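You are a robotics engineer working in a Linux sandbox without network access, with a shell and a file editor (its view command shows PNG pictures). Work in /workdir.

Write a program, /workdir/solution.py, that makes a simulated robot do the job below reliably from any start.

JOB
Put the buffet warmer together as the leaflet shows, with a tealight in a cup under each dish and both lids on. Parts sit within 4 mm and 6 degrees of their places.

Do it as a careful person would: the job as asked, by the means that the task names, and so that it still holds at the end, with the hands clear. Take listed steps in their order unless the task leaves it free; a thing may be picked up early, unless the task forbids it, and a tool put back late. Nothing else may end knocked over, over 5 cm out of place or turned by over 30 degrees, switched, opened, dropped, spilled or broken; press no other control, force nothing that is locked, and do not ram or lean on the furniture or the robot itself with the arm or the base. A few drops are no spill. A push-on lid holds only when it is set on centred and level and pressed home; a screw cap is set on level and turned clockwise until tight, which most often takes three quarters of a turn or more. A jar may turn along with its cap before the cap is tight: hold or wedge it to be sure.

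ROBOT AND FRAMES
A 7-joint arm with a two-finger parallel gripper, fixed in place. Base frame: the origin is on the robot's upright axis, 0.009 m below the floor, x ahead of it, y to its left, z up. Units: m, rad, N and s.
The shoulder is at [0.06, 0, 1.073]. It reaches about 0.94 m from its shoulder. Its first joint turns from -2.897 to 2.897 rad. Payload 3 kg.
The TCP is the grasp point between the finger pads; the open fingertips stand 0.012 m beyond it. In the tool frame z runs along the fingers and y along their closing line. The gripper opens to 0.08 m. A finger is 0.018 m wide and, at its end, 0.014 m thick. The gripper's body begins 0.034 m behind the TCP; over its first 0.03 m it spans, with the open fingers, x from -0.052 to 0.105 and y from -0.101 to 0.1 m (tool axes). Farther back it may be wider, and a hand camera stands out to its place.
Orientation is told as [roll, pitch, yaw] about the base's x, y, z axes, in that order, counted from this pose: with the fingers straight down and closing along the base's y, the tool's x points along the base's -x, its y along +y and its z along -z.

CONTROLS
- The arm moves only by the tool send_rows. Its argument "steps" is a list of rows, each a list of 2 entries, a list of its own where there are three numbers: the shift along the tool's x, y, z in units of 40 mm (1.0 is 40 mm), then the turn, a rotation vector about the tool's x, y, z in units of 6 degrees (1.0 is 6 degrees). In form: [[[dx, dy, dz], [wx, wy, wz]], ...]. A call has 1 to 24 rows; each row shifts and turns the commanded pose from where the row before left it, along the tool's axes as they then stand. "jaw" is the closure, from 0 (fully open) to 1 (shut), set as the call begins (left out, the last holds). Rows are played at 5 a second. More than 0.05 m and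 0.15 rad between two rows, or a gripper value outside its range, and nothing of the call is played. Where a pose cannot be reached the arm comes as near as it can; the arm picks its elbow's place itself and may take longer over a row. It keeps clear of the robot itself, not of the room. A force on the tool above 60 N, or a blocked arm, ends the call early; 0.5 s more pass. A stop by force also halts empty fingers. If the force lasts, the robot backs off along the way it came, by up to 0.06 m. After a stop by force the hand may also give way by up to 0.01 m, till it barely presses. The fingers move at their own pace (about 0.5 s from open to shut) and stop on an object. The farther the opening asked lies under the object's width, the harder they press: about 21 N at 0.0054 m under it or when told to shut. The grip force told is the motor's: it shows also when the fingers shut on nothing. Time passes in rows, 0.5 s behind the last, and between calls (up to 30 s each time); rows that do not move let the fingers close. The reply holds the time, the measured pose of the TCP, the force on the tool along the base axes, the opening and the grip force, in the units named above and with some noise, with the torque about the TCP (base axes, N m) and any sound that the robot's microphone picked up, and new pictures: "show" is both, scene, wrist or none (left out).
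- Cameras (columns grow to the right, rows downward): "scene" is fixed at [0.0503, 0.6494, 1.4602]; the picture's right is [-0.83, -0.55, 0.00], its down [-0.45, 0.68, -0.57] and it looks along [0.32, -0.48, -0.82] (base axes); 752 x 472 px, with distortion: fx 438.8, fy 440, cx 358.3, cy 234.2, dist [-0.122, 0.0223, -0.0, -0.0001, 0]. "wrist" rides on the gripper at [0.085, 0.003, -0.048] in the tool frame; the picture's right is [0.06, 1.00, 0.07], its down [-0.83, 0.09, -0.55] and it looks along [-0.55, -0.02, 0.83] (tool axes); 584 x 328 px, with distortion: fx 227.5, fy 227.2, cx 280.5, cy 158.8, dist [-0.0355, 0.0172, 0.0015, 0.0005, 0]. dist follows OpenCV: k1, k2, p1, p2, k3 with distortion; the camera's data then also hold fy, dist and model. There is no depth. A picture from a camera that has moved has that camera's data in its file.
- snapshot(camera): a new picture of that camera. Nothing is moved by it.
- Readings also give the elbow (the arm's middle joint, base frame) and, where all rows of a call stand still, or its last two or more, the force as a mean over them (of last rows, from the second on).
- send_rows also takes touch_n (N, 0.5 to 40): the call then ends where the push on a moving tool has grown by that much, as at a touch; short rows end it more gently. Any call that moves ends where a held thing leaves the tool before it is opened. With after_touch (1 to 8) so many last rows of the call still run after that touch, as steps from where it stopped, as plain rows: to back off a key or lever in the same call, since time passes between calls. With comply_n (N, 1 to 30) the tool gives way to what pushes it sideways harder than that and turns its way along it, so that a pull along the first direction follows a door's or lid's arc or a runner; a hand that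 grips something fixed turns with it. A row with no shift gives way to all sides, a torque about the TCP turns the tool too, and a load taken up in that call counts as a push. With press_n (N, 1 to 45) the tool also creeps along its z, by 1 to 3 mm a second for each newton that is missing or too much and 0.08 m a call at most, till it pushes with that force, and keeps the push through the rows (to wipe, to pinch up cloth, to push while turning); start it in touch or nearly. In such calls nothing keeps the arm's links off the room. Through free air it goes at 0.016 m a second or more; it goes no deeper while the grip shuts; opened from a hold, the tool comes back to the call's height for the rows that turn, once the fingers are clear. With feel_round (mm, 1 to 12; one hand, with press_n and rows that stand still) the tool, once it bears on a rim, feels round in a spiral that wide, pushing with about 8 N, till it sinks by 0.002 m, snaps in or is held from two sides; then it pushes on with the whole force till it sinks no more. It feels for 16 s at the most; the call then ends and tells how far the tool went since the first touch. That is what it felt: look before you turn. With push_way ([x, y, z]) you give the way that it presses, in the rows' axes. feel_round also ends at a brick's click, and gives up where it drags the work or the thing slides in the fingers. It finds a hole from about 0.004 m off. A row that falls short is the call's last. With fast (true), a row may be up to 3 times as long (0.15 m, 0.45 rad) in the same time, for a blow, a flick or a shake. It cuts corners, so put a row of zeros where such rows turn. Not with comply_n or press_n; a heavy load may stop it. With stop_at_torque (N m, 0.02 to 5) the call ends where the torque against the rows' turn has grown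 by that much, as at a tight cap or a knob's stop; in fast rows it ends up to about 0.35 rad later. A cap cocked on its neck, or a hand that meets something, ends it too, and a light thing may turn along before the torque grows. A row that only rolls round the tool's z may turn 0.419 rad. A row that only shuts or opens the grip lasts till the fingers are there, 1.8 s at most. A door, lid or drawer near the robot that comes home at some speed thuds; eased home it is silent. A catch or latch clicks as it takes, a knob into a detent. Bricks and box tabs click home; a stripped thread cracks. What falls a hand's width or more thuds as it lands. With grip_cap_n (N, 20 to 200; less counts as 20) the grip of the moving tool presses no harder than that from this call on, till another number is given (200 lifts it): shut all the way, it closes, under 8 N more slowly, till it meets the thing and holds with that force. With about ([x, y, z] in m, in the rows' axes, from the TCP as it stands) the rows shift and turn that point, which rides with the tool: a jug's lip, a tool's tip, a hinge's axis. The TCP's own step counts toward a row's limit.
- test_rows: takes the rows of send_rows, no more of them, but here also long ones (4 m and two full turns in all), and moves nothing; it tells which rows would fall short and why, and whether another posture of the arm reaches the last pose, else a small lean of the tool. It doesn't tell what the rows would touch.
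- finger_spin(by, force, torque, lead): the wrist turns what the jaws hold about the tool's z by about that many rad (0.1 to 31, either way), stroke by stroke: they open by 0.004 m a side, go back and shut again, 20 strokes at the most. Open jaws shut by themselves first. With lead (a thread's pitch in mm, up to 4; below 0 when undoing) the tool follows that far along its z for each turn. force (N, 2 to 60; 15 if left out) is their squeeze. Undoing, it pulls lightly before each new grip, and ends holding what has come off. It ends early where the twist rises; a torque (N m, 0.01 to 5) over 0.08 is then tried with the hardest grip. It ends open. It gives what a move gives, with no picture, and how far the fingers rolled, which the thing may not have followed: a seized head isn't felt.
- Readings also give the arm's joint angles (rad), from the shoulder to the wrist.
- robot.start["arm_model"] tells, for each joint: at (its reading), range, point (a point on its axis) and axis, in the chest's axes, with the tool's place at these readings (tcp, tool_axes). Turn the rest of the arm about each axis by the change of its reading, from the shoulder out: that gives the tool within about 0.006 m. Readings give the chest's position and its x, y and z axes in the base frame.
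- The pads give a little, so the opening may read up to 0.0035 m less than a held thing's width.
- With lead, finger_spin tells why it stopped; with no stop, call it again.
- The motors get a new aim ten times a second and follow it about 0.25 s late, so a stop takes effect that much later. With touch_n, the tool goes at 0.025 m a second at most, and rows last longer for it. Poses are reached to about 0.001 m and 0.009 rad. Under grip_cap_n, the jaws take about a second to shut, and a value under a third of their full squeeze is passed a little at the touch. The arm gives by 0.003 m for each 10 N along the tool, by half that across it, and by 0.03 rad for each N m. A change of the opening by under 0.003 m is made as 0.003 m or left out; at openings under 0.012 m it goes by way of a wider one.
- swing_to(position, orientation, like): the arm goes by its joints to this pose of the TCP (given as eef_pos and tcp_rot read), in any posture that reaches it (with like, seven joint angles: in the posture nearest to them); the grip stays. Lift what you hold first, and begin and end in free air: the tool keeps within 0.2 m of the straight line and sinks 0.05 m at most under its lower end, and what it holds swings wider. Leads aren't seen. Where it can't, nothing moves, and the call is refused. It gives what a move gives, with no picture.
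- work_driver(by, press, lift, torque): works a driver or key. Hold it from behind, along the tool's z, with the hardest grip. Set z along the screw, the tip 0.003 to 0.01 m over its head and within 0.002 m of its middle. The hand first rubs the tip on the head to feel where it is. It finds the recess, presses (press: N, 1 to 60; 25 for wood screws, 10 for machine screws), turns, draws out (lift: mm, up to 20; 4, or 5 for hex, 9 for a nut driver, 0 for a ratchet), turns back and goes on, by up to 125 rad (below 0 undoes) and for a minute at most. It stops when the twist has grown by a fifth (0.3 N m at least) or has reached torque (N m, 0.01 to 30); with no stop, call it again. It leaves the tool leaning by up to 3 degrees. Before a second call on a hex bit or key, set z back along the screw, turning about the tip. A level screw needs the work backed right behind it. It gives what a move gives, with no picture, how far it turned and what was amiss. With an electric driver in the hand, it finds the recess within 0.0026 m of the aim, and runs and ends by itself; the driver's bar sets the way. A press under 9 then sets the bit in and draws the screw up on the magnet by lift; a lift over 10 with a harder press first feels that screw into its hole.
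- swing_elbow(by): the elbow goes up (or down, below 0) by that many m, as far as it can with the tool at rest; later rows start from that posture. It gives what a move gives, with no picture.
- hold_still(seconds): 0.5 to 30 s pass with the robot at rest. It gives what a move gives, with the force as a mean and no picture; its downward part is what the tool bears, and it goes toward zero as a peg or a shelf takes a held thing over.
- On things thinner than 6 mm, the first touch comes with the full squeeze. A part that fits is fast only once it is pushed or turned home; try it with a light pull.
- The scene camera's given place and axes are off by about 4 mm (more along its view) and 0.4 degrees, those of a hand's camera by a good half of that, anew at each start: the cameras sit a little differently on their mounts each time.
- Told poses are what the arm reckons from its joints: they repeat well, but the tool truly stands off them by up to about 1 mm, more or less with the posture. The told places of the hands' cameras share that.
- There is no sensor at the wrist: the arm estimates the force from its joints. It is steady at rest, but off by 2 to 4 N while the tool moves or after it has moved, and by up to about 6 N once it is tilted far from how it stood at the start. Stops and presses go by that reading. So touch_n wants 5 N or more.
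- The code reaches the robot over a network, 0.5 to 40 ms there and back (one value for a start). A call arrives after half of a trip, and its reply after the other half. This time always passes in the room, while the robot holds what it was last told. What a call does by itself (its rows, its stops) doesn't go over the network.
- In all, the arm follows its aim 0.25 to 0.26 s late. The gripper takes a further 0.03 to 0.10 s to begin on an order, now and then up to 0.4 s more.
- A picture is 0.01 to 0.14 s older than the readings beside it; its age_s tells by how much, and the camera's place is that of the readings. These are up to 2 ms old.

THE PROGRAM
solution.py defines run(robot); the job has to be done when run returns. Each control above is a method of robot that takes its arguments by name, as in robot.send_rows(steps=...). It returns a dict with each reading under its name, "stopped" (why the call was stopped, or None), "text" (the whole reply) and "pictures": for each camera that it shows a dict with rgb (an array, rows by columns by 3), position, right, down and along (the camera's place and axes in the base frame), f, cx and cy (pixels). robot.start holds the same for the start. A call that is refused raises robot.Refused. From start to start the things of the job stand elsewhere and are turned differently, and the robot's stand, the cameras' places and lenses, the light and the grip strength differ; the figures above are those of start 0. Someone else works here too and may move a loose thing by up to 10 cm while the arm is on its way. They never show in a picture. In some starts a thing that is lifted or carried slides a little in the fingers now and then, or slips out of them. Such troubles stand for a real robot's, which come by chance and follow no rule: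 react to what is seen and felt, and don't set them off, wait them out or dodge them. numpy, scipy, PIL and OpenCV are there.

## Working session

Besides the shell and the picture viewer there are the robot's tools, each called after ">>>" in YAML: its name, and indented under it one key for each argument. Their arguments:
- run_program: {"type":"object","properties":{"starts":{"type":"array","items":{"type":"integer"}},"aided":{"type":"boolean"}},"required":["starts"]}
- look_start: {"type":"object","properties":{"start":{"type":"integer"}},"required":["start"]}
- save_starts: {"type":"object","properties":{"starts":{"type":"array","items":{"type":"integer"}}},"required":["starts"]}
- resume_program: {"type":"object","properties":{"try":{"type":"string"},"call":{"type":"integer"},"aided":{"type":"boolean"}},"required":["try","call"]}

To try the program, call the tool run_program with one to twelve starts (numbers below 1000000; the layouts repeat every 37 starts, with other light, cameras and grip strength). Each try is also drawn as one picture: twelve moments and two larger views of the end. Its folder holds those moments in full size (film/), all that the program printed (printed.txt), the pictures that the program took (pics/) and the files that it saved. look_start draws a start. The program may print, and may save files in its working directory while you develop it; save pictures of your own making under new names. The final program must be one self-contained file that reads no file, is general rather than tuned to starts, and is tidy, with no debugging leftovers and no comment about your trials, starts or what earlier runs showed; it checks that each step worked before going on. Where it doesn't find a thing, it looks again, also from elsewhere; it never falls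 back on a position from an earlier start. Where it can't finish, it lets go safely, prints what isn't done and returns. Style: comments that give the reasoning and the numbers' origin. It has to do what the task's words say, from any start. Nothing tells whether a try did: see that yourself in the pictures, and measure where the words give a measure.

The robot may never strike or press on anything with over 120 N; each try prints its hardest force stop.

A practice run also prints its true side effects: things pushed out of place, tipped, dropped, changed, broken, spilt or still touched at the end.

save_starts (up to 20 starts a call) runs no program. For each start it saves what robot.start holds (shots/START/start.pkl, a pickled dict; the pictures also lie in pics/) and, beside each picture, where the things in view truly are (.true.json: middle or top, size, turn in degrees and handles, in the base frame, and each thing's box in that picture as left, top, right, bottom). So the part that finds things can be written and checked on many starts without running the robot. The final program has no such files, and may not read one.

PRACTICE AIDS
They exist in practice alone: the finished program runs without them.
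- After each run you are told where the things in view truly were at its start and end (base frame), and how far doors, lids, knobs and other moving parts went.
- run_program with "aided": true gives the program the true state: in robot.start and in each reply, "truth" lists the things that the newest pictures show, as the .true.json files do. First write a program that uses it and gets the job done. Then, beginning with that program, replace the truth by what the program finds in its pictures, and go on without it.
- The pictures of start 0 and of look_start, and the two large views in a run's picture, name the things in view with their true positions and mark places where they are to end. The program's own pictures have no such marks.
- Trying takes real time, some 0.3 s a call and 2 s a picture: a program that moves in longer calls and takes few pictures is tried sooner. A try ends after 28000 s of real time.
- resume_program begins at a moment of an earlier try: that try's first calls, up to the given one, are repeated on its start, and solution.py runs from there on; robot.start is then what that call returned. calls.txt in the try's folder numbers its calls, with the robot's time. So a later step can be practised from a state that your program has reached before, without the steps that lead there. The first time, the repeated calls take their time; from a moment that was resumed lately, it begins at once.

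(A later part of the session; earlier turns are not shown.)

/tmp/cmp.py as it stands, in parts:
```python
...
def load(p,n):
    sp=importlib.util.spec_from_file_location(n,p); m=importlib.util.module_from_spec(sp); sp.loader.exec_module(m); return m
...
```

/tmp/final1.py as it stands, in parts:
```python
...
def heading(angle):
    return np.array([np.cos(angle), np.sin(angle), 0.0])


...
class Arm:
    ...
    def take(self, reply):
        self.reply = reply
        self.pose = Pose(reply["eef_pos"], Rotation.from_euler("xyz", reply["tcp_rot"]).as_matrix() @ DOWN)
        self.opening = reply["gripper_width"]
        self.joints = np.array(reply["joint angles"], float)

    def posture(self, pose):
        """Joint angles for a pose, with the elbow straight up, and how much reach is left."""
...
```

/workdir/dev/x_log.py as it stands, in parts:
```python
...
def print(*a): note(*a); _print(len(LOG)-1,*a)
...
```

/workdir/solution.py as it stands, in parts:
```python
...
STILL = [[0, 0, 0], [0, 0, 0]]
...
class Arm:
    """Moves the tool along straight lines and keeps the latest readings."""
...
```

View /workdir/view/ev.png

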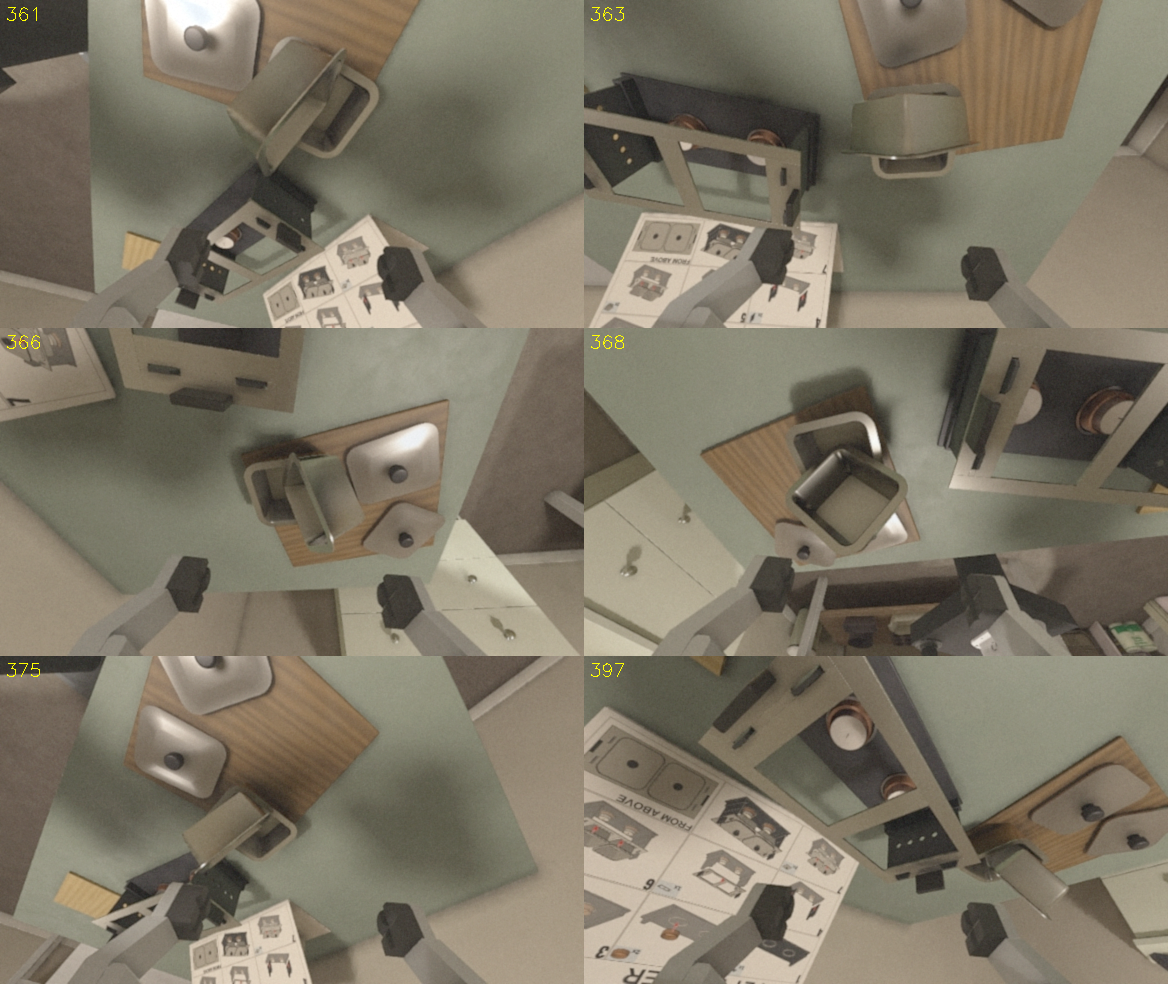

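```bash
cd /workdir/dev; cp ../solution.py /workdir/dev/final_058.py; cat build.sh; cat > h_probe.py <<'E'


def run(robot):
    arm = Arm(robot) if "arm_model" in robot.start and "wrist" in robot.start["pictures"] else None
    s = robot.start
    print(s["text"][:1500])
    print(s.get("arm_model", {}).get("range"))
    r = robot.send_rows(steps=[STILL])
    print(r["text"][:800])
E
./build.sh h_probe.py; cat mkresume.py; cat h_all.py; cat x_log.py
```

```text
#!/bin/bash
# usage: build.sh [extra files]
cd /workdir/dev; cat src/*.py "$@" > ../solution.py; python3 -m py_compile ../solution.py && wc -l ../solution.py
2173 ../solution.py
# usage: mkresume.py RUN CALL [extra python appended in the hook]  -> x_resume.py ; state is that of the last event at or before CALL
from ev import *
import base64,zlib,types
def state(run,call,first=None):
    R=Run(first or run); e=R.EV[0]; ns=sorted(R.files)[1:12]; V=[R.view(n,e[5]) for n in ns]
    Sc=Scene(types.SimpleNamespace(shoulder=np.array([.06,0,1.07]))); Sc.add(P(e[2])); Sc.loose=[P(d) for d in e[4]]; Sc.scale=Sc.base.scale; Sc.table=Sc.base.pose.p[2]
    Sc.find_fixtures(Sc.whole_table(V)); parts=[e[2]]+e[4]; spot=None
    for v in Run(run).EV:
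        if v[0] in('track','hand') and v[1][-1]<=call: parts=[v[3]]+v[4]; spot=None
        if v[0]=='stock' and v[1]-1<=call: parts=v[3]+v[4]; spot=v[2][0]
    start={k:v for k,v in R.LOG[0][2].items() if k not in('truth','text')}
    return dict(start=start,parts=parts,fixtures=[(p.name,p.pose.p,p.pose.R,p.scale) for p in Sc.fixtures],error=e[5],table=Sc.table,spot=spot)
RESTORE='''
def restore(robot,ST):
    now=robot.start; robot.start=ST['start']; b=Builder(robot); b.arm.take(now); s=b.scene
    mk=lambda d:Part(d[0],Pose(d[1],d[2]),d[3])
    for d in sorted(ST['parts'],key=lambda d:d[0]!='base'): s.add(mk(d))
    s.fixtures=[mk(d) for d in ST['fixtures']]; s.mount.error=ST['error']; s.table=ST['table']; s.scale=s.base.scale
    for name in STEPS:
        for p in list(s.loose):
            if p.name==name: b.accept(p)
    b.spot=s.base.middle() if ST['spot'] is None else ST['spot']
    return b
'''
exec(RESTORE)
if __name__=='__main__':
    ST=state(sys.argv[1],int(sys.argv[2]),*sys.argv[3:])
    open('x_resume.py','w').write('\nimport base64,zlib\nST=pickle.loads(zlib.decompress(base64.b64decode(%r)))\n'%base64.b64encode(zlib.compress(pickle.dumps(ST)))+RESTORE+'''
def run(robot):
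    spy=Spy(robot); b=restore(spy,ST); s=b.scene
    EV.append(('survey',[0],dump(s.base),dump(s.base),[dump(q) for q in s.loose],s.mount.error))
    try: hook(b); judge(spy)
    except Exception: _print(traceback.format_exc()[-700:])
    pickle.dump((LOG,EV),open('log.pkl','wb')); open('notes.txt','w').write('\\n'.join(TXT)+'\\n')
def upto(b,last,most=5):
    global MOST_SETBACKS; MOST_SETBACKS=most
    old=b.lacking; names=list(STEPS)[:list(STEPS).index(last)+1]
    b.lacking=lambda:{k:v for k,v in old().items() if k in names or sys._getframe(1).f_code.co_name in ("is_crooked","straighten")}
    b.build(); b.withdraw()
''')
def hook(b): upto(b,'lid')

# ---- dev logging
import sys,pickle,time,traceback
np.set_printoptions(suppress=True,linewidth=200,precision=4)
NAMES={'warmer base':'base','top frame':'frame','side panel':'panel','burner cup':'cup','tealight':'tealight','small steel dish':'dish','small steel lid':'lid'}
LOG=[]; EV=[]; TXT=[]
def note(*a): TXT.append('%3d '%(len(LOG)-1)+' '.join(str(x) for x in a))
def strip(r): return {**r,'pictures':{k:{a:b for a,b in p.items() if a!='rgb'} for k,p in r.get('pictures',{}).items()}}
def mm(v): return (np.asarray(v)*1000).round(1).tolist()
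def dump(p): return (p.name,p.pose.p,p.pose.R,p.scale)
def vs_truth(p):
    T=[t for t in (LOG[-1][2].get('truth') or []) if NAMES.get(t['name'])==p.name]
    if not T: return ''
    t=min(T,key=lambda t:norm(t['centre']-p.middle())); return 'err %s tilt %.1f/%d'%(mm(p.middle()-t['centre']),np.degrees(p.pose.tilt),t['tilt'])
class Spy:
    def __init__(s,r): s.r=r; s.start=r.start; s.Refused=r.Refused; LOG.append(('start',{},strip(r.start)))
    def __getattr__(s,n):
        def f(**k):
            r=getattr(s.r,n)(**k); LOG.append((n,k,strip(r)))
            if r['stopped'] or n!='send_rows': note('  ',n,(r['stopped'] or '')[:70],r['eef_pos'],r['contact_force'],r['gripper_width'])
            return r
        return f
def wrap_method(cls,name):
    def deco(f):
        old=getattr(cls,name); setattr(cls,name,lambda s,*a,**k:f(old,s,*a,**k))
    return deco
@wrap_method(Scene,'picture')
def _(old,s):
    v=old(s); v.n=len(LOG)-1; return v
@wrap_method(Scene,'track')
def _(old,s,p,V,*a,**k):
    b=dump(p); sh=old(s,p,V,*a,**k); EV.append(('track',[v.n for v in V],b,dump(p),[dump(q) for q in s.others(p)],s.mount.error,a,sh))
    if sh is not None and (sys._getframe(2).f_code.co_name!='review' or sh<.65 or norm(p.pose.p-b[1])>.002): note('track',p.name,len(V),'%.2f'%sh,mm(p.pose.p-b[1]),vs_truth(p))
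    return sh
@wrap_method(Scene,'survey')
def _(old,s):
    old(s); EV.append(('survey',[0],dump(s.base),dump(s.base),[dump(q) for q in s.loose],s.mount.error)); note('survey',mm(s.mount.error),'scale %.4f table %.4f'%(s.scale,s.table),[n for n in KIT if s.missing(n)])
@wrap_method(Scene,'take_stock')
def _(old,s,*a):
    note('STOCK'); EV.append(('stock',len(LOG),a,[dump(q) for q in s.placed],[dump(q) for q in s.loose],s.mount.error)); K=s.parts; t=time.process_time(); old(s,*a); note('stock: missing',[n for n in KIT if s.missing(n)],[(p.name,vs_truth(p)) for p in s.parts if p not in K],'%.0fs'%(time.process_time()-t))
@wrap_method(Builder,'grasp')
def _(old,s,plan,*a):
    h=plan.part.pose@plan.grip.hand
    note('PICK',plan.part.name,'cost %.2f'%plan.cost,mm(plan.grip.hand.p),'lean',np.degrees(split_turn(plan.grip.hand.R)[1]).round(),'q',s.arm.posture(h)[0].round(2),plan.seat and (plan.seat.carrier.name,round(np.degrees(norm(plan.tilt))))); r=old(s,plan,*a); note('  held',s.arm.opening,s.arm.reply['grasp_force'],s.arm.joints); return r
@wrap_method(Builder,'see_hold')
def _(old,s,*a):
    p=s.held; b=s.hold; r=old(s,*a); d=s.hold@b.inv(); EV.append(('hand',[len(LOG)-1],dump(p.moved_to(s.arm.pose@b)),dump(p),[dump(q) for q in s.scene.others(p)],s.scene.mount.error))
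    note('  in hand',p.name,mm(d.p),np.degrees(rotvec(d.R)).round(1),'foot',mm(s.hold.p-b.p),s.arm.opening,vs_truth(p),'before',vs_truth(p.moved_to(s.arm.pose@b))); return r
@wrap_method(Builder,'accept')
def _(old,s,p):
    for seat in s.free_seats(p.name):
        seat=seat.pose
        if norm(seat.p-p.pose.p)<.03: note('  seat',p.name,mm(seat.R.T@(p.middle()-p.moved_to(seat).middle())),'tilt %.1f yaw %.1f'%(np.degrees(p.pose.tilt),np.degrees(wrap(p.pose.yaw-seat.yaw,np.pi))))
    return old(s,p)
@wrap_method(Builder,'is_down')
def _(old,s,g):
    r=old(s,g); note('  down',r,mm((s.arm.pose@s.hold).p-g.p),s.arm.reply['contact_force']); return r
_run=run; _print=print
def print(*a): note(*a); _print(len(LOG)-1,*a)
def judge(spy):
    T=spy.send_rows(steps=[STILL],show='both').get('truth')
    if not T: return
    B=[t for l in LOG for t in l[2].get('truth') or [] if t['name']=='warmer base'][-1]
    b=upright([*B['centre'][:2],B['foot_top_z'][0]],np.radians(B['yaw'])); sc=[t['size'][0]/.28 for l in LOG for t in l[2].get('truth') or [] if t['name']=='top frame'][0]
    out=[]
    for nm,x in (('cup',57),('tealight',57),('panel',122),('frame',0),('dish',57),('lid',57)):
        for l in LOG[::-1]:
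            ts=[t for t in l[2].get('truth') or [] if NAMES.get(t['name'])==nm]
            if len(ts)>=KIT[nm]: break
        ds=[((b.inv()@t['centre'])*1000,t['tilt']) for t in ts]
        out.append(nm[0]+' '+' '.join('%.0f,%.0f,z%.0f'%(d[0]-np.sign(d[0])*x*sc,d[1],d[2]/sc)+('t%d'%tl if tl else '') for d,tl in ds))
    print('|'.join(out))
def run(robot):
    t=time.process_time(); spy=Spy(robot)
    try: _run(spy); judge(spy)
    except Exception: _print(traceback.format_exc()[-700:])
    note('cpu',time.process_time()-t); pickle.dump((LOG,EV),open('log.pkl','wb')); open('notes.txt','w').write('\n'.join(TXT)+'\n')
```

>>> resume_program:
  try: "058_start2001"
  call: 363

```text
start 2001: the program ran to its end; ended at 701 s after 1 calls; force stops 0; side effects: warmer dish0 was dropped, not set down; picture: runs/059_start2001/film.png
truly, at the start (base frame, m): warmer base middle [0.526, 0.47, 0.754], turned -67.0 degrees; top frame middle [0.399, 0.34, 0.756], turned -57.0 degrees; side panel middle [0.678, 0.23, 0.803], turned 152.0 degrees; burner cup middle [0.516, 0.196, 0.757], turned -142.0 degrees; tealight middle [0.575, 0.224, 0.761], turned 144.0 degrees; small steel dish middle [0.233, 0.768, 0.774], turned 52.0 degrees; small steel lid middle [0.125, 0.668, 0.766], turned -169.0 degrees; side panel middle [0.706, 0.269, 0.803], turned 129.0 degrees; burner cup middle [0.641, 0.059, 0.749], turned -51.0 degrees; tealight middle [0.765, 0.16, 0.753], turned -16.0 degrees; small steel dish middle [0.35, 0.685, 0.774], turned 140.0 degrees; small steel lid middle [0.236, 0.583, 0.766], turned 144.0 degrees; serving board middle [0.236, 0.676, 0.745], turned -42.0 degrees
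truly, at the end (base frame, m): warmer base middle [0.526, 0.47, 0.754], turned -67.0 degrees; top frame middle [0.525, 0.47, 0.863], turned -67.0 degrees; side panel middle [0.573, 0.358, 0.804], turned -157.0 degrees; burner cup middle [0.503, 0.522, 0.758], turned -91.0 degrees; tealight middle [0.503, 0.522, 0.766], turned -157.0 degrees; small steel dish middle [0.322, 0.649, 0.828], turned -27.0 degrees; small steel lid middle [0.125, 0.668, 0.766], turned -169.0 degrees; side panel middle [0.478, 0.582, 0.804], turned -157.0 degrees; burner cup middle [0.548, 0.417, 0.758], turned 7.0 degrees; tealight middle [0.548, 0.417, 0.766], turned 35.0 degrees; small steel dish middle [0.343, 0.674, 0.774], turned 131.0 degrees; small steel lid middle [0.236, 0.583, 0.766], turned 144.0 degrees; serving board middle [0.236, 0.676, 0.745], turned -42.0 degrees; buffet warmer leaflet middle [0.8, 0.58, 0.874], turned -56.0 degrees; slotted board middle [0.628, 0.206, 0.753], turned -51.0 degrees
clock: 700.0
eef_pos: [0.4333, 0.4958, 0.9754]
tcp_rot: [-0.003, -0.15, 0.827]
contact_force: [-2.3, -2.2, -1.2]
mean force: [-2.38, -2.13, -1.19]
wrist_torque: [0.07, -0.31, 0.1]
gripper_width: 0.0799
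grasp_force: 0.1
joint angles: [2.859, -1.162, -1.58, 1.936, -1.302, 1.319, 0.819]
elbow: [0.3619, -0.0019, 1.1981]
joints allow a turn about the tool's z of: [1.222, -4.363]
chest position: [-0.0, -0.0001, 1.0729]
chest axes: [[1.0, 0.0, 0.0], [0.0, 1.0, 0.0], [0.0, 0.0, 1.0]]
[[-2.86234, 2.86234], [-1.72788, 1.72788], [-2.86234, 2.86234], [0.10472, 3.03687], [-2.86234, 2.86234], [-0.57596, 3.12414], [-3.64774, 2.07694]]
clock: 700.8
eef_pos: [0.4333, 0.4958, 0.9754]
tcp_rot: [-0.003, -0.15, 0.827]
contact_force: [-2.4, -2.2, -1.3]
mean force: [-2.37, -2.13, -1.19]
wrist_torque: [0.07, -0.31, 0.1]
gripper_width: 0.0799
grasp_force: 0.1
joint angles: [2.859, -1.162, -1.58, 1.936, -1.302, 1.319, 0.819]
elbow: [0.3619, -0.0019, 1.1981]
joints allow a turn about the tool's z of: [1.222, -4.363]
chest position: [-0.0, -0.0001, 1.0729]
chest axes: [[1.0, 0.0, 0.0], [0.0, 1.0, 0.0], [0.0, 0.0, 1.0]]
```

```bash
cd /workdir/dev; ./build.sh >/dev/null; cat ev.py | head -40; cat > t70.py <<'E'
from ev import *
import types
rows=[]
for d in sorted(glob.glob('/workdir/runs/0[45]*/log.pkl')):
    LOG,EV=pickle.load(open(d,'rb'))
    st=LOG[0][2]
    if 'wrist' not in st['pictures'] or len(LOG)<200: continue
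    arm=Arm(types.SimpleNamespace(start=st))
    out=[]
    for n,(nm,k,r) in enumerate(LOG):
        arm.take(r); q=arm.posture(arm.pose)[0]
        el=np.array(r['elbow'])-arm.shoulder; side=el@np.cross(Z,heading(q[0]))
        out.append((arm.joints[0]-q[0],arm.joints[2],side,np.minimum(arm.joints-arm.limits[:,0],arm.limits[:,1]-arm.joints)[:3].min(),arm.joints[1],q[1]))
    o=np.array(out); i=np.abs(o[:,0]).argmax()
    print(d.split('/')[3],'dq1 %.2f q3 %.2f side %.3f stop %.2f'%(np.abs(o[:,0]).max(),np.abs(o[:,1]).max(),np.abs(o[:,2]).max(),o[:,3].min()),'at',i,o[i].round(2),'swings',sum(l[0]=='swing_to' for l in LOG))
E
python3 t70.py
```

```text
from lib import *
from PIL import Image
class Run:
    def __init__(s,run):
        s.dir=f'/workdir/runs/{run}'; s.LOG,s.EV=pickle.load(open(s.dir+'/log.pkl','rb'))
        s.files=dict(zip([n for n,l in enumerate(s.LOG) if 'wrist' in l[2]['pictures']],sorted(glob.glob(s.dir+'/pics/*_wrist.png'),key=lambda f:int(os.path.basename(f).split('_')[0]))))
    def pose(s,n):
        r=s.LOG[n][2]; return Pose(r['eef_pos'],Rotation.from_euler('xyz',r['tcp_rot']).as_matrix()@DOWN)
    def view(s,n,err):
        r=s.LOG[n][2]; p=dict(r['pictures']['wrist']); p['rgb']=np.array(Image.open(s.files[n]).convert('RGB'))
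        m=Mount(3*MM,.005); m.error=np.array(err); h=s.pose(n)
        v=View(p,m,[Part('finger',h@upright(side*r['gripper_width']/2*Y,yaw)) for side,yaw in ((1,0),(-1,np.pi))]); v.n=n; return v
    def event(s,kind,n,name=None):
        return [e for e in s.EV if e[0]==kind and e[1][-1]==n and (name is None or e[2][0]==name)][0]
    def truth(s,n,p):
        T=[t for t in (s.LOG[n][2].get('truth') or []) if NAMES.get(t['name'])==p.name]
        return min(T,key=lambda t:norm(t['centre']-p.middle())) if T else None
if os.path.exists('/workdir/view/ev.png'): os.remove('/workdir/view/ev.png')
def P(d): return Part(d[0],Pose(d[1],d[2]),d[3])
def save(im,name): Image.fromarray(im).save(f'/workdir/view/{name}.png')
if __name__=='__main__':
    ims=[]
    for a in sys.argv[1:]:
        run,kind,n,*nm=a.split(':'); R=Run(run); e=R.event(kind,int(n),*nm); p=P(e[3]); O=[P(d) for d in e[4]]
        for m in e[1]: ims.append(draw(R.view(m,e[5]),[p],O,k=1.5))
    if len(ims)%2: ims.append(ims[0]*0)
    save(np.vstack([np.hstack(ims[i:i+2]) for i in range(0,len(ims),2)]),'ev')
044_start126 dq1 0.77 q3 0.91 side 0.130 stop 0.45 at 31 [ 0.77 -0.76  0.07  1.42  0.31  0.22] swings 0
044_start127 dq1 0.60 q3 0.71 side 0.100 stop 0.38 at 38 [ 0.6  -0.7   0.1   1.06  0.67  0.54] swings 0
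044_start128 dq1 1.46 q3 1.41 side 0.190 stop 0.30 at 349 [ 1.46 -1.41  0.13  0.46  0.43  0.05] swings 0
044_start129 dq1 0.68 q3 0.81 side 0.114 stop 0.57 at 221 [ 0.68 -0.81  0.1   1.07  0.65  0.49] swings 0
044_start130 dq1 0.89 q3 0.87 side 0.121 stop 0.55 at 67 [ 0.89 -0.87  0.08  1.38  0.34  0.22] swings 0
044_start148 dq1 0.40 q3 0.51 side 0.059 stop 0.49 at 363 [-0.4   0.45 -0.05  1.2   0.53  0.48] swings 0
044_start149 dq1 1.01 q3 1.11 side 0.148 stop 0.57 at 99 [ 1.01 -1.11  0.12  1.22  0.5   0.25] swings 0
044_start150 dq1 0.85 q3 0.85 side 0.134 stop 0.76 at 140 [ 0.85 -0.85  0.12  1.14  0.59  0.4 ] swings 0
044_start151 dq1 1.21 q3 1.19 side 0.141 stop 0.65 at 97 [ 1.21 -1.18  0.1   1.24  0.34  0.12] swings 0
044_start152 dq1 0.71 q3 0.80 side 0.143 stop 0.42 at 193 [ 0.71 -0.79  0.14  0.87  0.86  0.65] swings 0
044_start153 dq1 0.44 q3 0.53 side 0.077 stop 0.39 at 384 [-0.44  0.52 -0.07  1.03  0.7   0.63] swings 0
044_start154 dq1 0.71 q3 0.74 side 0.088 stop 0.45 at 28 [ 0.71 -0.74  0.09  1.25  0.48  0.36] swings 0
047_start155 dq1 0.45 q3 0.56 side 0.073 stop 0.60 at 144 [ 0.45 -0.52  0.07  1.13  0.59  0.53] swings 0
047_start156 dq1 0.64 q3 0.69 side 0.101 stop 0.54 at 32 [ 0.64 -0.68  0.09  1.19  0.54  0.43] swings 0
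047_start157 dq1 0.54 q3 0.56 side 0.080 stop 0.52 at 65 [ 0.54 -0.56  0.07  1.25  0.48  0.41] swings 0
047_start158 dq1 0.95 q3 0.95 side 0.154 stop 0.57 at 85 [ 0.95 -0.95  0.13  1.16  0.57  0.34] swings 0
047_start159 dq1 1.12 q3 1.25 side 0.183 stop 0.63 at 90 [ 1.12 -1.12  0.13  1.24  0.49  0.21] swings 0
047_start160 dq1 0.58 q3 0.75 side 0.097 stop 0.56 at 30 [ 0.58 -0.64  0.08  1.18  0.55  0.45] swings 0
047_start161 dq1 0.70 q3 0.77 side 0.134 stop 0.55 at 180 [ 0.7  -0.77  0.13  0.94  0.79  0.61] swings 0
047_start162 dq1 0.70 q3 0.85 side 0.114 stop 0.47 at 61 [ 0.7  -0.74  0.09  1.24  0.48  0.36] swings 0
047_start163 dq1 0.84 q3 1.02 side 0.151 stop 0.43 at 198 [ 0.84 -1.02  0.14  0.95  0.77  0.47] swings 0
047_start164 dq1 0.48 q3 0.61 side 0.084 stop 0.37 at 35 [ 0.48 -0.56  0.07  1.1   0.63  0.55] swings 0
047_start165 dq1 1.06 q3 1.07 side 0.150 stop 0.38 at 31 [ 1.06 -1.08  0.12  1.25  0.48  0.23] swings 0
047_start166 dq1 0.70 q3 0.84 side 0.116 stop 0.57 at 228 [ 0.7  -0.84  0.11  1.07  0.66  0.48] swings 0
049_start23 dq1 0.94 q3 1.11 side 0.180 stop 0.26 at 478 [ 0.94 -1.11  0.14  1.04  0.68  0.36] swings 0
049_start25 dq1 1.07 q3 1.03 side 0.136 stop 0.56 at 143 [ 1.07 -1.03  0.1   1.37  0.36  0.18] swings 0
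049_start26 dq1 0.63 q3 0.64 side 0.087 stop 0.45 at 72 [ 0.63 -0.64  0.07  1.33  0.4   0.32] swings 0
049_start28 dq1 0.51 q3 0.57 side 0.075 stop 0.58 at 225 [ 0.51 -0.56  0.04  1.4   0.33  0.29] swings 0
055_start26 dq1 0.51 q3 0.65 side 0.089 stop 0.35 at 198 [ 0.51 -0.65  0.09  0.92  0.8   0.68] swings 0
056_start1019 dq1 0.91 q3 0.91 side 0.138 stop 0.80 at 167 [ 0.91 -0.91  0.12  1.18  0.55  0.34] swings 0
056_start1020 dq1 0.86 q3 1.06 side 0.145 stop 0.28 at 243 [ 0.86 -0.85  0.07  1.42  0.31  0.2 ] swings 0
056_start1021 dq1 0.79 q3 0.89 side 0.132 stop 0.55 at 32 [ 0.79 -0.88  0.12  1.06  0.66  0.45] swings 0
056_start1022 dq1 0.92 q3 0.98 side 0.178 stop 0.22 at 419 [ 0.92 -0.98  0.17  0.86  0.87  0.53] swings 0
056_start1023 dq1 0.44 q3 0.55 side 0.073 stop 0.44 at 131 [ 0.44 -0.5   0.07  1.13  0.6   0.53] swings 0
056_start1024 dq1 1.00 q3 0.96 side 0.126 stop 0.72 at 138 [ 1.   -0.96  0.09  1.4   0.33  0.19] swings 0
056_start1025 dq1 0.59 q3 0.58 side 0.077 stop 0.47 at 379 [ 0.59 -0.58  0.04  1.49  0.24  0.2 ] swings 0
056_start1027 dq1 0.48 q3 0.59 side 0.082 stop 0.26 at 111 [ 0.48 -0.52  0.08  1.11  0.62  0.54] swings 0
056_start1028 dq1 0.82 q3 0.89 side 0.136 stop 0.55 at 32 [ 0.82 -0.89  0.13  1.08  0.65  0.43] swings 0
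056_start23 dq1 1.15 q3 1.13 side 0.188 stop 0.26 at 314 [ 1.15 -1.13  0.11  1.32  0.4   0.17] swings 0
056_start26 dq1 0.63 q3 0.68 side 0.086 stop 0.50 at 65 [ 0.63 -0.63  0.07  1.35  0.38  0.31] swings 0
056_start28 dq1 0.43 q3 0.54 side 0.076 stop 0.28 at 104 [ 0.43 -0.45  0.06  1.16  0.57  0.52] swings 0
```

```bash
cd /workdir/dev; ./build.sh x_log.py
```

```text
2241 ../solution.py
```

>>> run_program:
  starts: [2001,35,36,32]
  aided: true

```text
start 2001: the program ran to its end; ended at 860 s after 473 calls; force stops 0; side effects: none; picture: runs/060_start2001/film.png
truly, at the start (base frame, m): warmer base middle [0.526, 0.47, 0.754], turned -67.0 degrees; top frame middle [0.399, 0.34, 0.756], turned -57.0 degrees; side panel middle [0.678, 0.23, 0.803], turned 152.0 degrees; burner cup middle [0.516, 0.196, 0.757], turned -142.0 degrees; tealight middle [0.575, 0.224, 0.761], turned 144.0 degrees; small steel dish middle [0.233, 0.768, 0.774], turned 52.0 degrees; small steel lid middle [0.125, 0.668, 0.766], turned -169.0 degrees; side panel middle [0.706, 0.269, 0.803], turned 129.0 degrees; burner cup middle [0.641, 0.059, 0.749], turned -51.0 degrees; tealight middle [0.765, 0.16, 0.753], turned -16.0 degrees; small steel dish middle [0.35, 0.685, 0.774], turned 140.0 degrees; small steel lid middle [0.236, 0.583, 0.766], turned 144.0 degrees; serving board middle [0.236, 0.676, 0.745], turned -42.0 degrees
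truly, at the end (base frame, m): warmer base middle [0.526, 0.47, 0.754], turned -67.0 degrees; top frame middle [0.525, 0.47, 0.863], turned -67.0 degrees; side panel middle [0.572, 0.358, 0.804], turned -157.0 degrees; burner cup middle [0.502, 0.523, 0.758], turned -93.0 degrees; small steel dish middle [0.548, 0.416, 0.829], turned -67.0 degrees; small steel lid middle [0.504, 0.522, 0.864], turned 112.0 degrees; side panel middle [0.478, 0.582, 0.804], turned -157.0 degrees; burner cup middle [0.548, 0.418, 0.758], turned 4.0 degrees; small steel dish middle [0.504, 0.522, 0.829], turned -67.0 degrees; small steel lid middle [0.548, 0.417, 0.864], turned 113.0 degrees; serving board middle [0.236, 0.676, 0.745], turned -42.0 degrees; buffet warmer leaflet middle [0.8, 0.58, 0.874], turned -56.0 degrees
149 Setback: the part slipped out of the fingers.
470 The buffet warmer is complete.
473 c -1,-1,z17 -0,-0,z17|t -0,-0,z25 -2,-2,z25|p -0,-1,z63 -0,-0,z63|f -0,-1,z122|d 2,-1,z88 0,0,z88|l 0,0,z123 1,-0,z123

start 35: the program ran to its end; ended at 785 s after 443 calls; force stops 0; side effects: none; picture: runs/060_start35/film.png
truly, at the start (base frame, m): warmer base middle [0.594, 0.459, 0.743], turned -52.0 degrees; top frame middle [0.473, 0.32, 0.745], turned -57.0 degrees; side panel middle [0.738, 0.239, 0.791], turned 149.0 degrees; burner cup middle [0.638, 0.195, 0.746], turned 136.0 degrees; tealight middle [0.725, 0.171, 0.75], turned -115.0 degrees; small steel dish middle [0.396, 0.76, 0.763], turned -50.0 degrees; small steel lid middle [0.233, 0.634, 0.755], turned -65.0 degrees; side panel middle [0.8, 0.253, 0.791], turned 112.0 degrees; burner cup middle [0.688, 0.123, 0.746], turned 73.0 degrees; tealight middle [0.833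, 0.111, 0.742], turned 51.0 degrees; small steel dish middle [0.45, 0.614, 0.763], turned -68.0 degrees; small steel lid middle [0.321, 0.51, 0.755], turned -160.0 degrees; slotted board middle [0.724, 0.193, 0.742], turned -52.0 degrees
truly, at the end (base frame, m): warmer base middle [0.594, 0.459, 0.743], turned -52.0 degrees; top frame middle [0.594, 0.46, 0.849], turned -52.0 degrees; side panel middle [0.666, 0.365, 0.792], turned -142.0 degrees; burner cup middle [0.561, 0.502, 0.747], turned 178.0 degrees; tealight middle [0.628, 0.415, 0.755], turned -151.0 degrees; small steel dish middle [0.561, 0.502, 0.816], turned -52.0 degrees; small steel lid middle [0.562, 0.503, 0.85], turned -52.0 degrees; side panel middle [0.522, 0.553, 0.792], turned -142.0 degrees; burner cup middle [0.628, 0.415, 0.747], turned 86.0 degrees; tealight middle [0.561, 0.503, 0.755], turned 42.0 degrees; small steel dish middle [0.627, 0.416, 0.816], turned -52.0 degrees; small steel lid middle [0.627, 0.416, 0.85], turned 128.0 degrees; serving board middle [0.341, 0.625, 0.734], turned -49.0 degrees
440 The buffet warmer is complete.
443 c 1,0,z18 0,-0,z18|t 0,-0,z26 0,1,z26|p -0,-1,z64 0,1,z64|f -1,1,z122|d 1,0,z89 -1,-0,z89|l 1,2,z124 -1,-0,z124

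start 36: the program ran to its end; ended at 801 s after 449 calls; force stops 0; side effects: none; picture: runs/060_start36/film.png
truly, at the start (base frame, m): warmer base middle [0.799, 0.148, 0.762], turned -78.0 degrees; top frame middle [0.616, 0.15, 0.763], turned -83.0 degrees; side panel middle [0.774, -0.147, 0.808], turned 101.0 degrees; burner cup middle [0.761, -0.274, 0.757], turned 42.0 degrees; tealight middle [0.718, -0.058, 0.765], turned -6.0 degrees; small steel dish middle [0.588, 0.52, 0.781], turned -150.0 degrees; small steel lid middle [0.763, 0.52, 0.773], turned -116.0 degrees; side panel middle [0.807, -0.142, 0.808], turned 95.0 degrees; burner cup middle [0.606, -0.094, 0.764], turned 153.0 degrees; tealight middle [0.7, -0.185, 0.768], turned 158.0 degrees; small steel dish middle [0.578, 0.368, 0.781], turned 88.0 degrees; small steel lid middle [0.73, 0.392, 0.773], turned 98.0 degrees
truly, at the end (base frame, m): warmer base middle [0.799, 0.148, 0.762], turned -78.0 degrees; top frame middle [0.799, 0.147, 0.865], turned -78.0 degrees; side panel middle [0.775, 0.261, 0.809], turned -168.0 degrees; burner cup middle [0.811, 0.094, 0.765], turned 114.0 degrees; tealight middle [0.788, 0.2, 0.773], turned -89.0 degrees; small steel dish middle [0.81, 0.095, 0.832], turned 102.0 degrees; small steel lid middle [0.811, 0.095, 0.866], turned -78.0 degrees; side panel middle [0.823, 0.035, 0.809], turned -168.0 degrees; burner cup middle [0.788, 0.2, 0.765], turned 168.0 degrees; tealight middle [0.81, 0.094, 0.773], turned 172.0 degrees; small steel dish middle [0.788, 0.2, 0.832], turned 102.0 degrees; small steel lid middle [0.788, 0.2, 0.866], turned 102.0 degrees; slotted board middle [0.713, -0.15, 0.761], turned -85.0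 degrees; buffet warmer leaflet middle [1.062, 0.145, 0.882], turned -67.0 degrees
110 Setback: the tealight has been moved.
446 The buffet warmer is complete.
449 c 1,1,z17 1,0,z17|t 1,0,z25 1,-0,z25|p -0,0,z63 0,-0,z63|f 1,-0,z123|d 0,-0,z88 1,0,z88|l 0,1,z124 1,0,z124

start 32: the program ran to its end; ended at 1353 s after 616 calls; force stops 0; side effects: none; picture: runs/060_start32/film.png
truly, at the start (base frame, m): warmer base middle [0.605, 0.5, 0.759], turned -44.0 degrees; top frame middle [0.458, 0.379, 0.76], turned -47.0 degrees; side panel middle [0.765, 0.298, 0.804], turned 0.0 degrees; burner cup middle [0.756, 0.116, 0.754], turned -135.0 degrees; tealight middle [0.657, 0.226, 0.765], turned 94.0 degrees; small steel dish middle [0.303, 0.542, 0.778], turned 31.0 degrees; small steel lid middle [0.211, 0.668, 0.77], turned -145.0 degrees; side panel middle [0.821, 0.331, 0.804], turned 130.0 degrees; burner cup middle [0.717, 0.2, 0.761], turned 18.0 degrees; tealight middle [0.783, 0.208, 0.765], turned 114.0 degrees; small steel dish middle [0.422, 0.667, 0.778], turned 119.0 degrees; small steel lid middle [0.317, 0.817, 0.77], turned 123.0 degrees
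truly, at the end (base frame, m): warmer base middle [0.605, 0.499, 0.759], turned -44.0 degrees; top frame middle [0.458, 0.379, 0.76], turned -47.0 degrees; side panel middle [0.523, 0.577, 0.805], turned 46.0 degrees; burner cup middle [0.644, 0.462, 0.762], turned -92.0 degrees; tealight middle [0.567, 0.535, 0.77], turned 108.0 degrees; small steel dish middle [0.303, 0.542, 0.778], turned 31.0 degrees; small steel lid middle [0.211, 0.668, 0.77], turned -145.0 degrees; side panel middle [0.821, 0.331, 0.804], turned 130.0 degrees; burner cup middle [0.566, 0.536, 0.762], turned 36.0 degrees; tealight middle [0.644, 0.462, 0.77], turned 97.0 degrees; small steel dish middle [0.422, 0.667, 0.778], turned 119.0 degrees; small steel lid middle [0.317, 0.817, 0.77], turned 123.0 degrees; slotted board middle [0.75, 0.271, 0.758], turned -50.0 degrees; buffet warmer leaflet middle [0.815, 0.693, 0.879], turned -33.0 degrees
200 Setback: the panel could not be gripped where it was.
220 Setback: the panel could not be gripped where it was.
242 Setback: the panel could not be gripped where it was.
264 Setback: the panel could not be gripped where it was.
283 Setback: the panel could not be gripped where it was.
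308 Setback: the panel could not be gripped where it was.
328 Setback: the panel could not be gripped where it was.
350 Setback: the panel could not be gripped where it was.
371 Setback: the panel could not be gripped where it was.
390 Setback: the panel could not be gripped where it was.
411 Setback: the panel could not be gripped where it was.
432 Setback: the panel could not be gripped where it was.
458 Setback: the panel could not be gripped where it was.
477 Setback: the panel could not be gripped where it was.
500 Setback: the panel could not be gripped where it was.
521 Setback: the panel could not be gripped where it was.
541 Setback: the panel could not be gripped where it was.
565 Setback: the panel could not be gripped where it was.
591 Setback: the panel could not be gripped where it was.
613 Setback: the panel could not be gripped where it was.
613 Stopped, because there were too many setbacks. Not done: 1 x panel, 1 x frame, 2 x dish, 2 x lid.
616 c 1,0,z16 -1,-0,z16|t 0,-1,z25 1,0,z25|p -0,-1,z63 159,29,z62|f -22,-188,z14|d -194,-179,z34 -196,-6,z34|l -348,-152,z25 -375,29,z25
```

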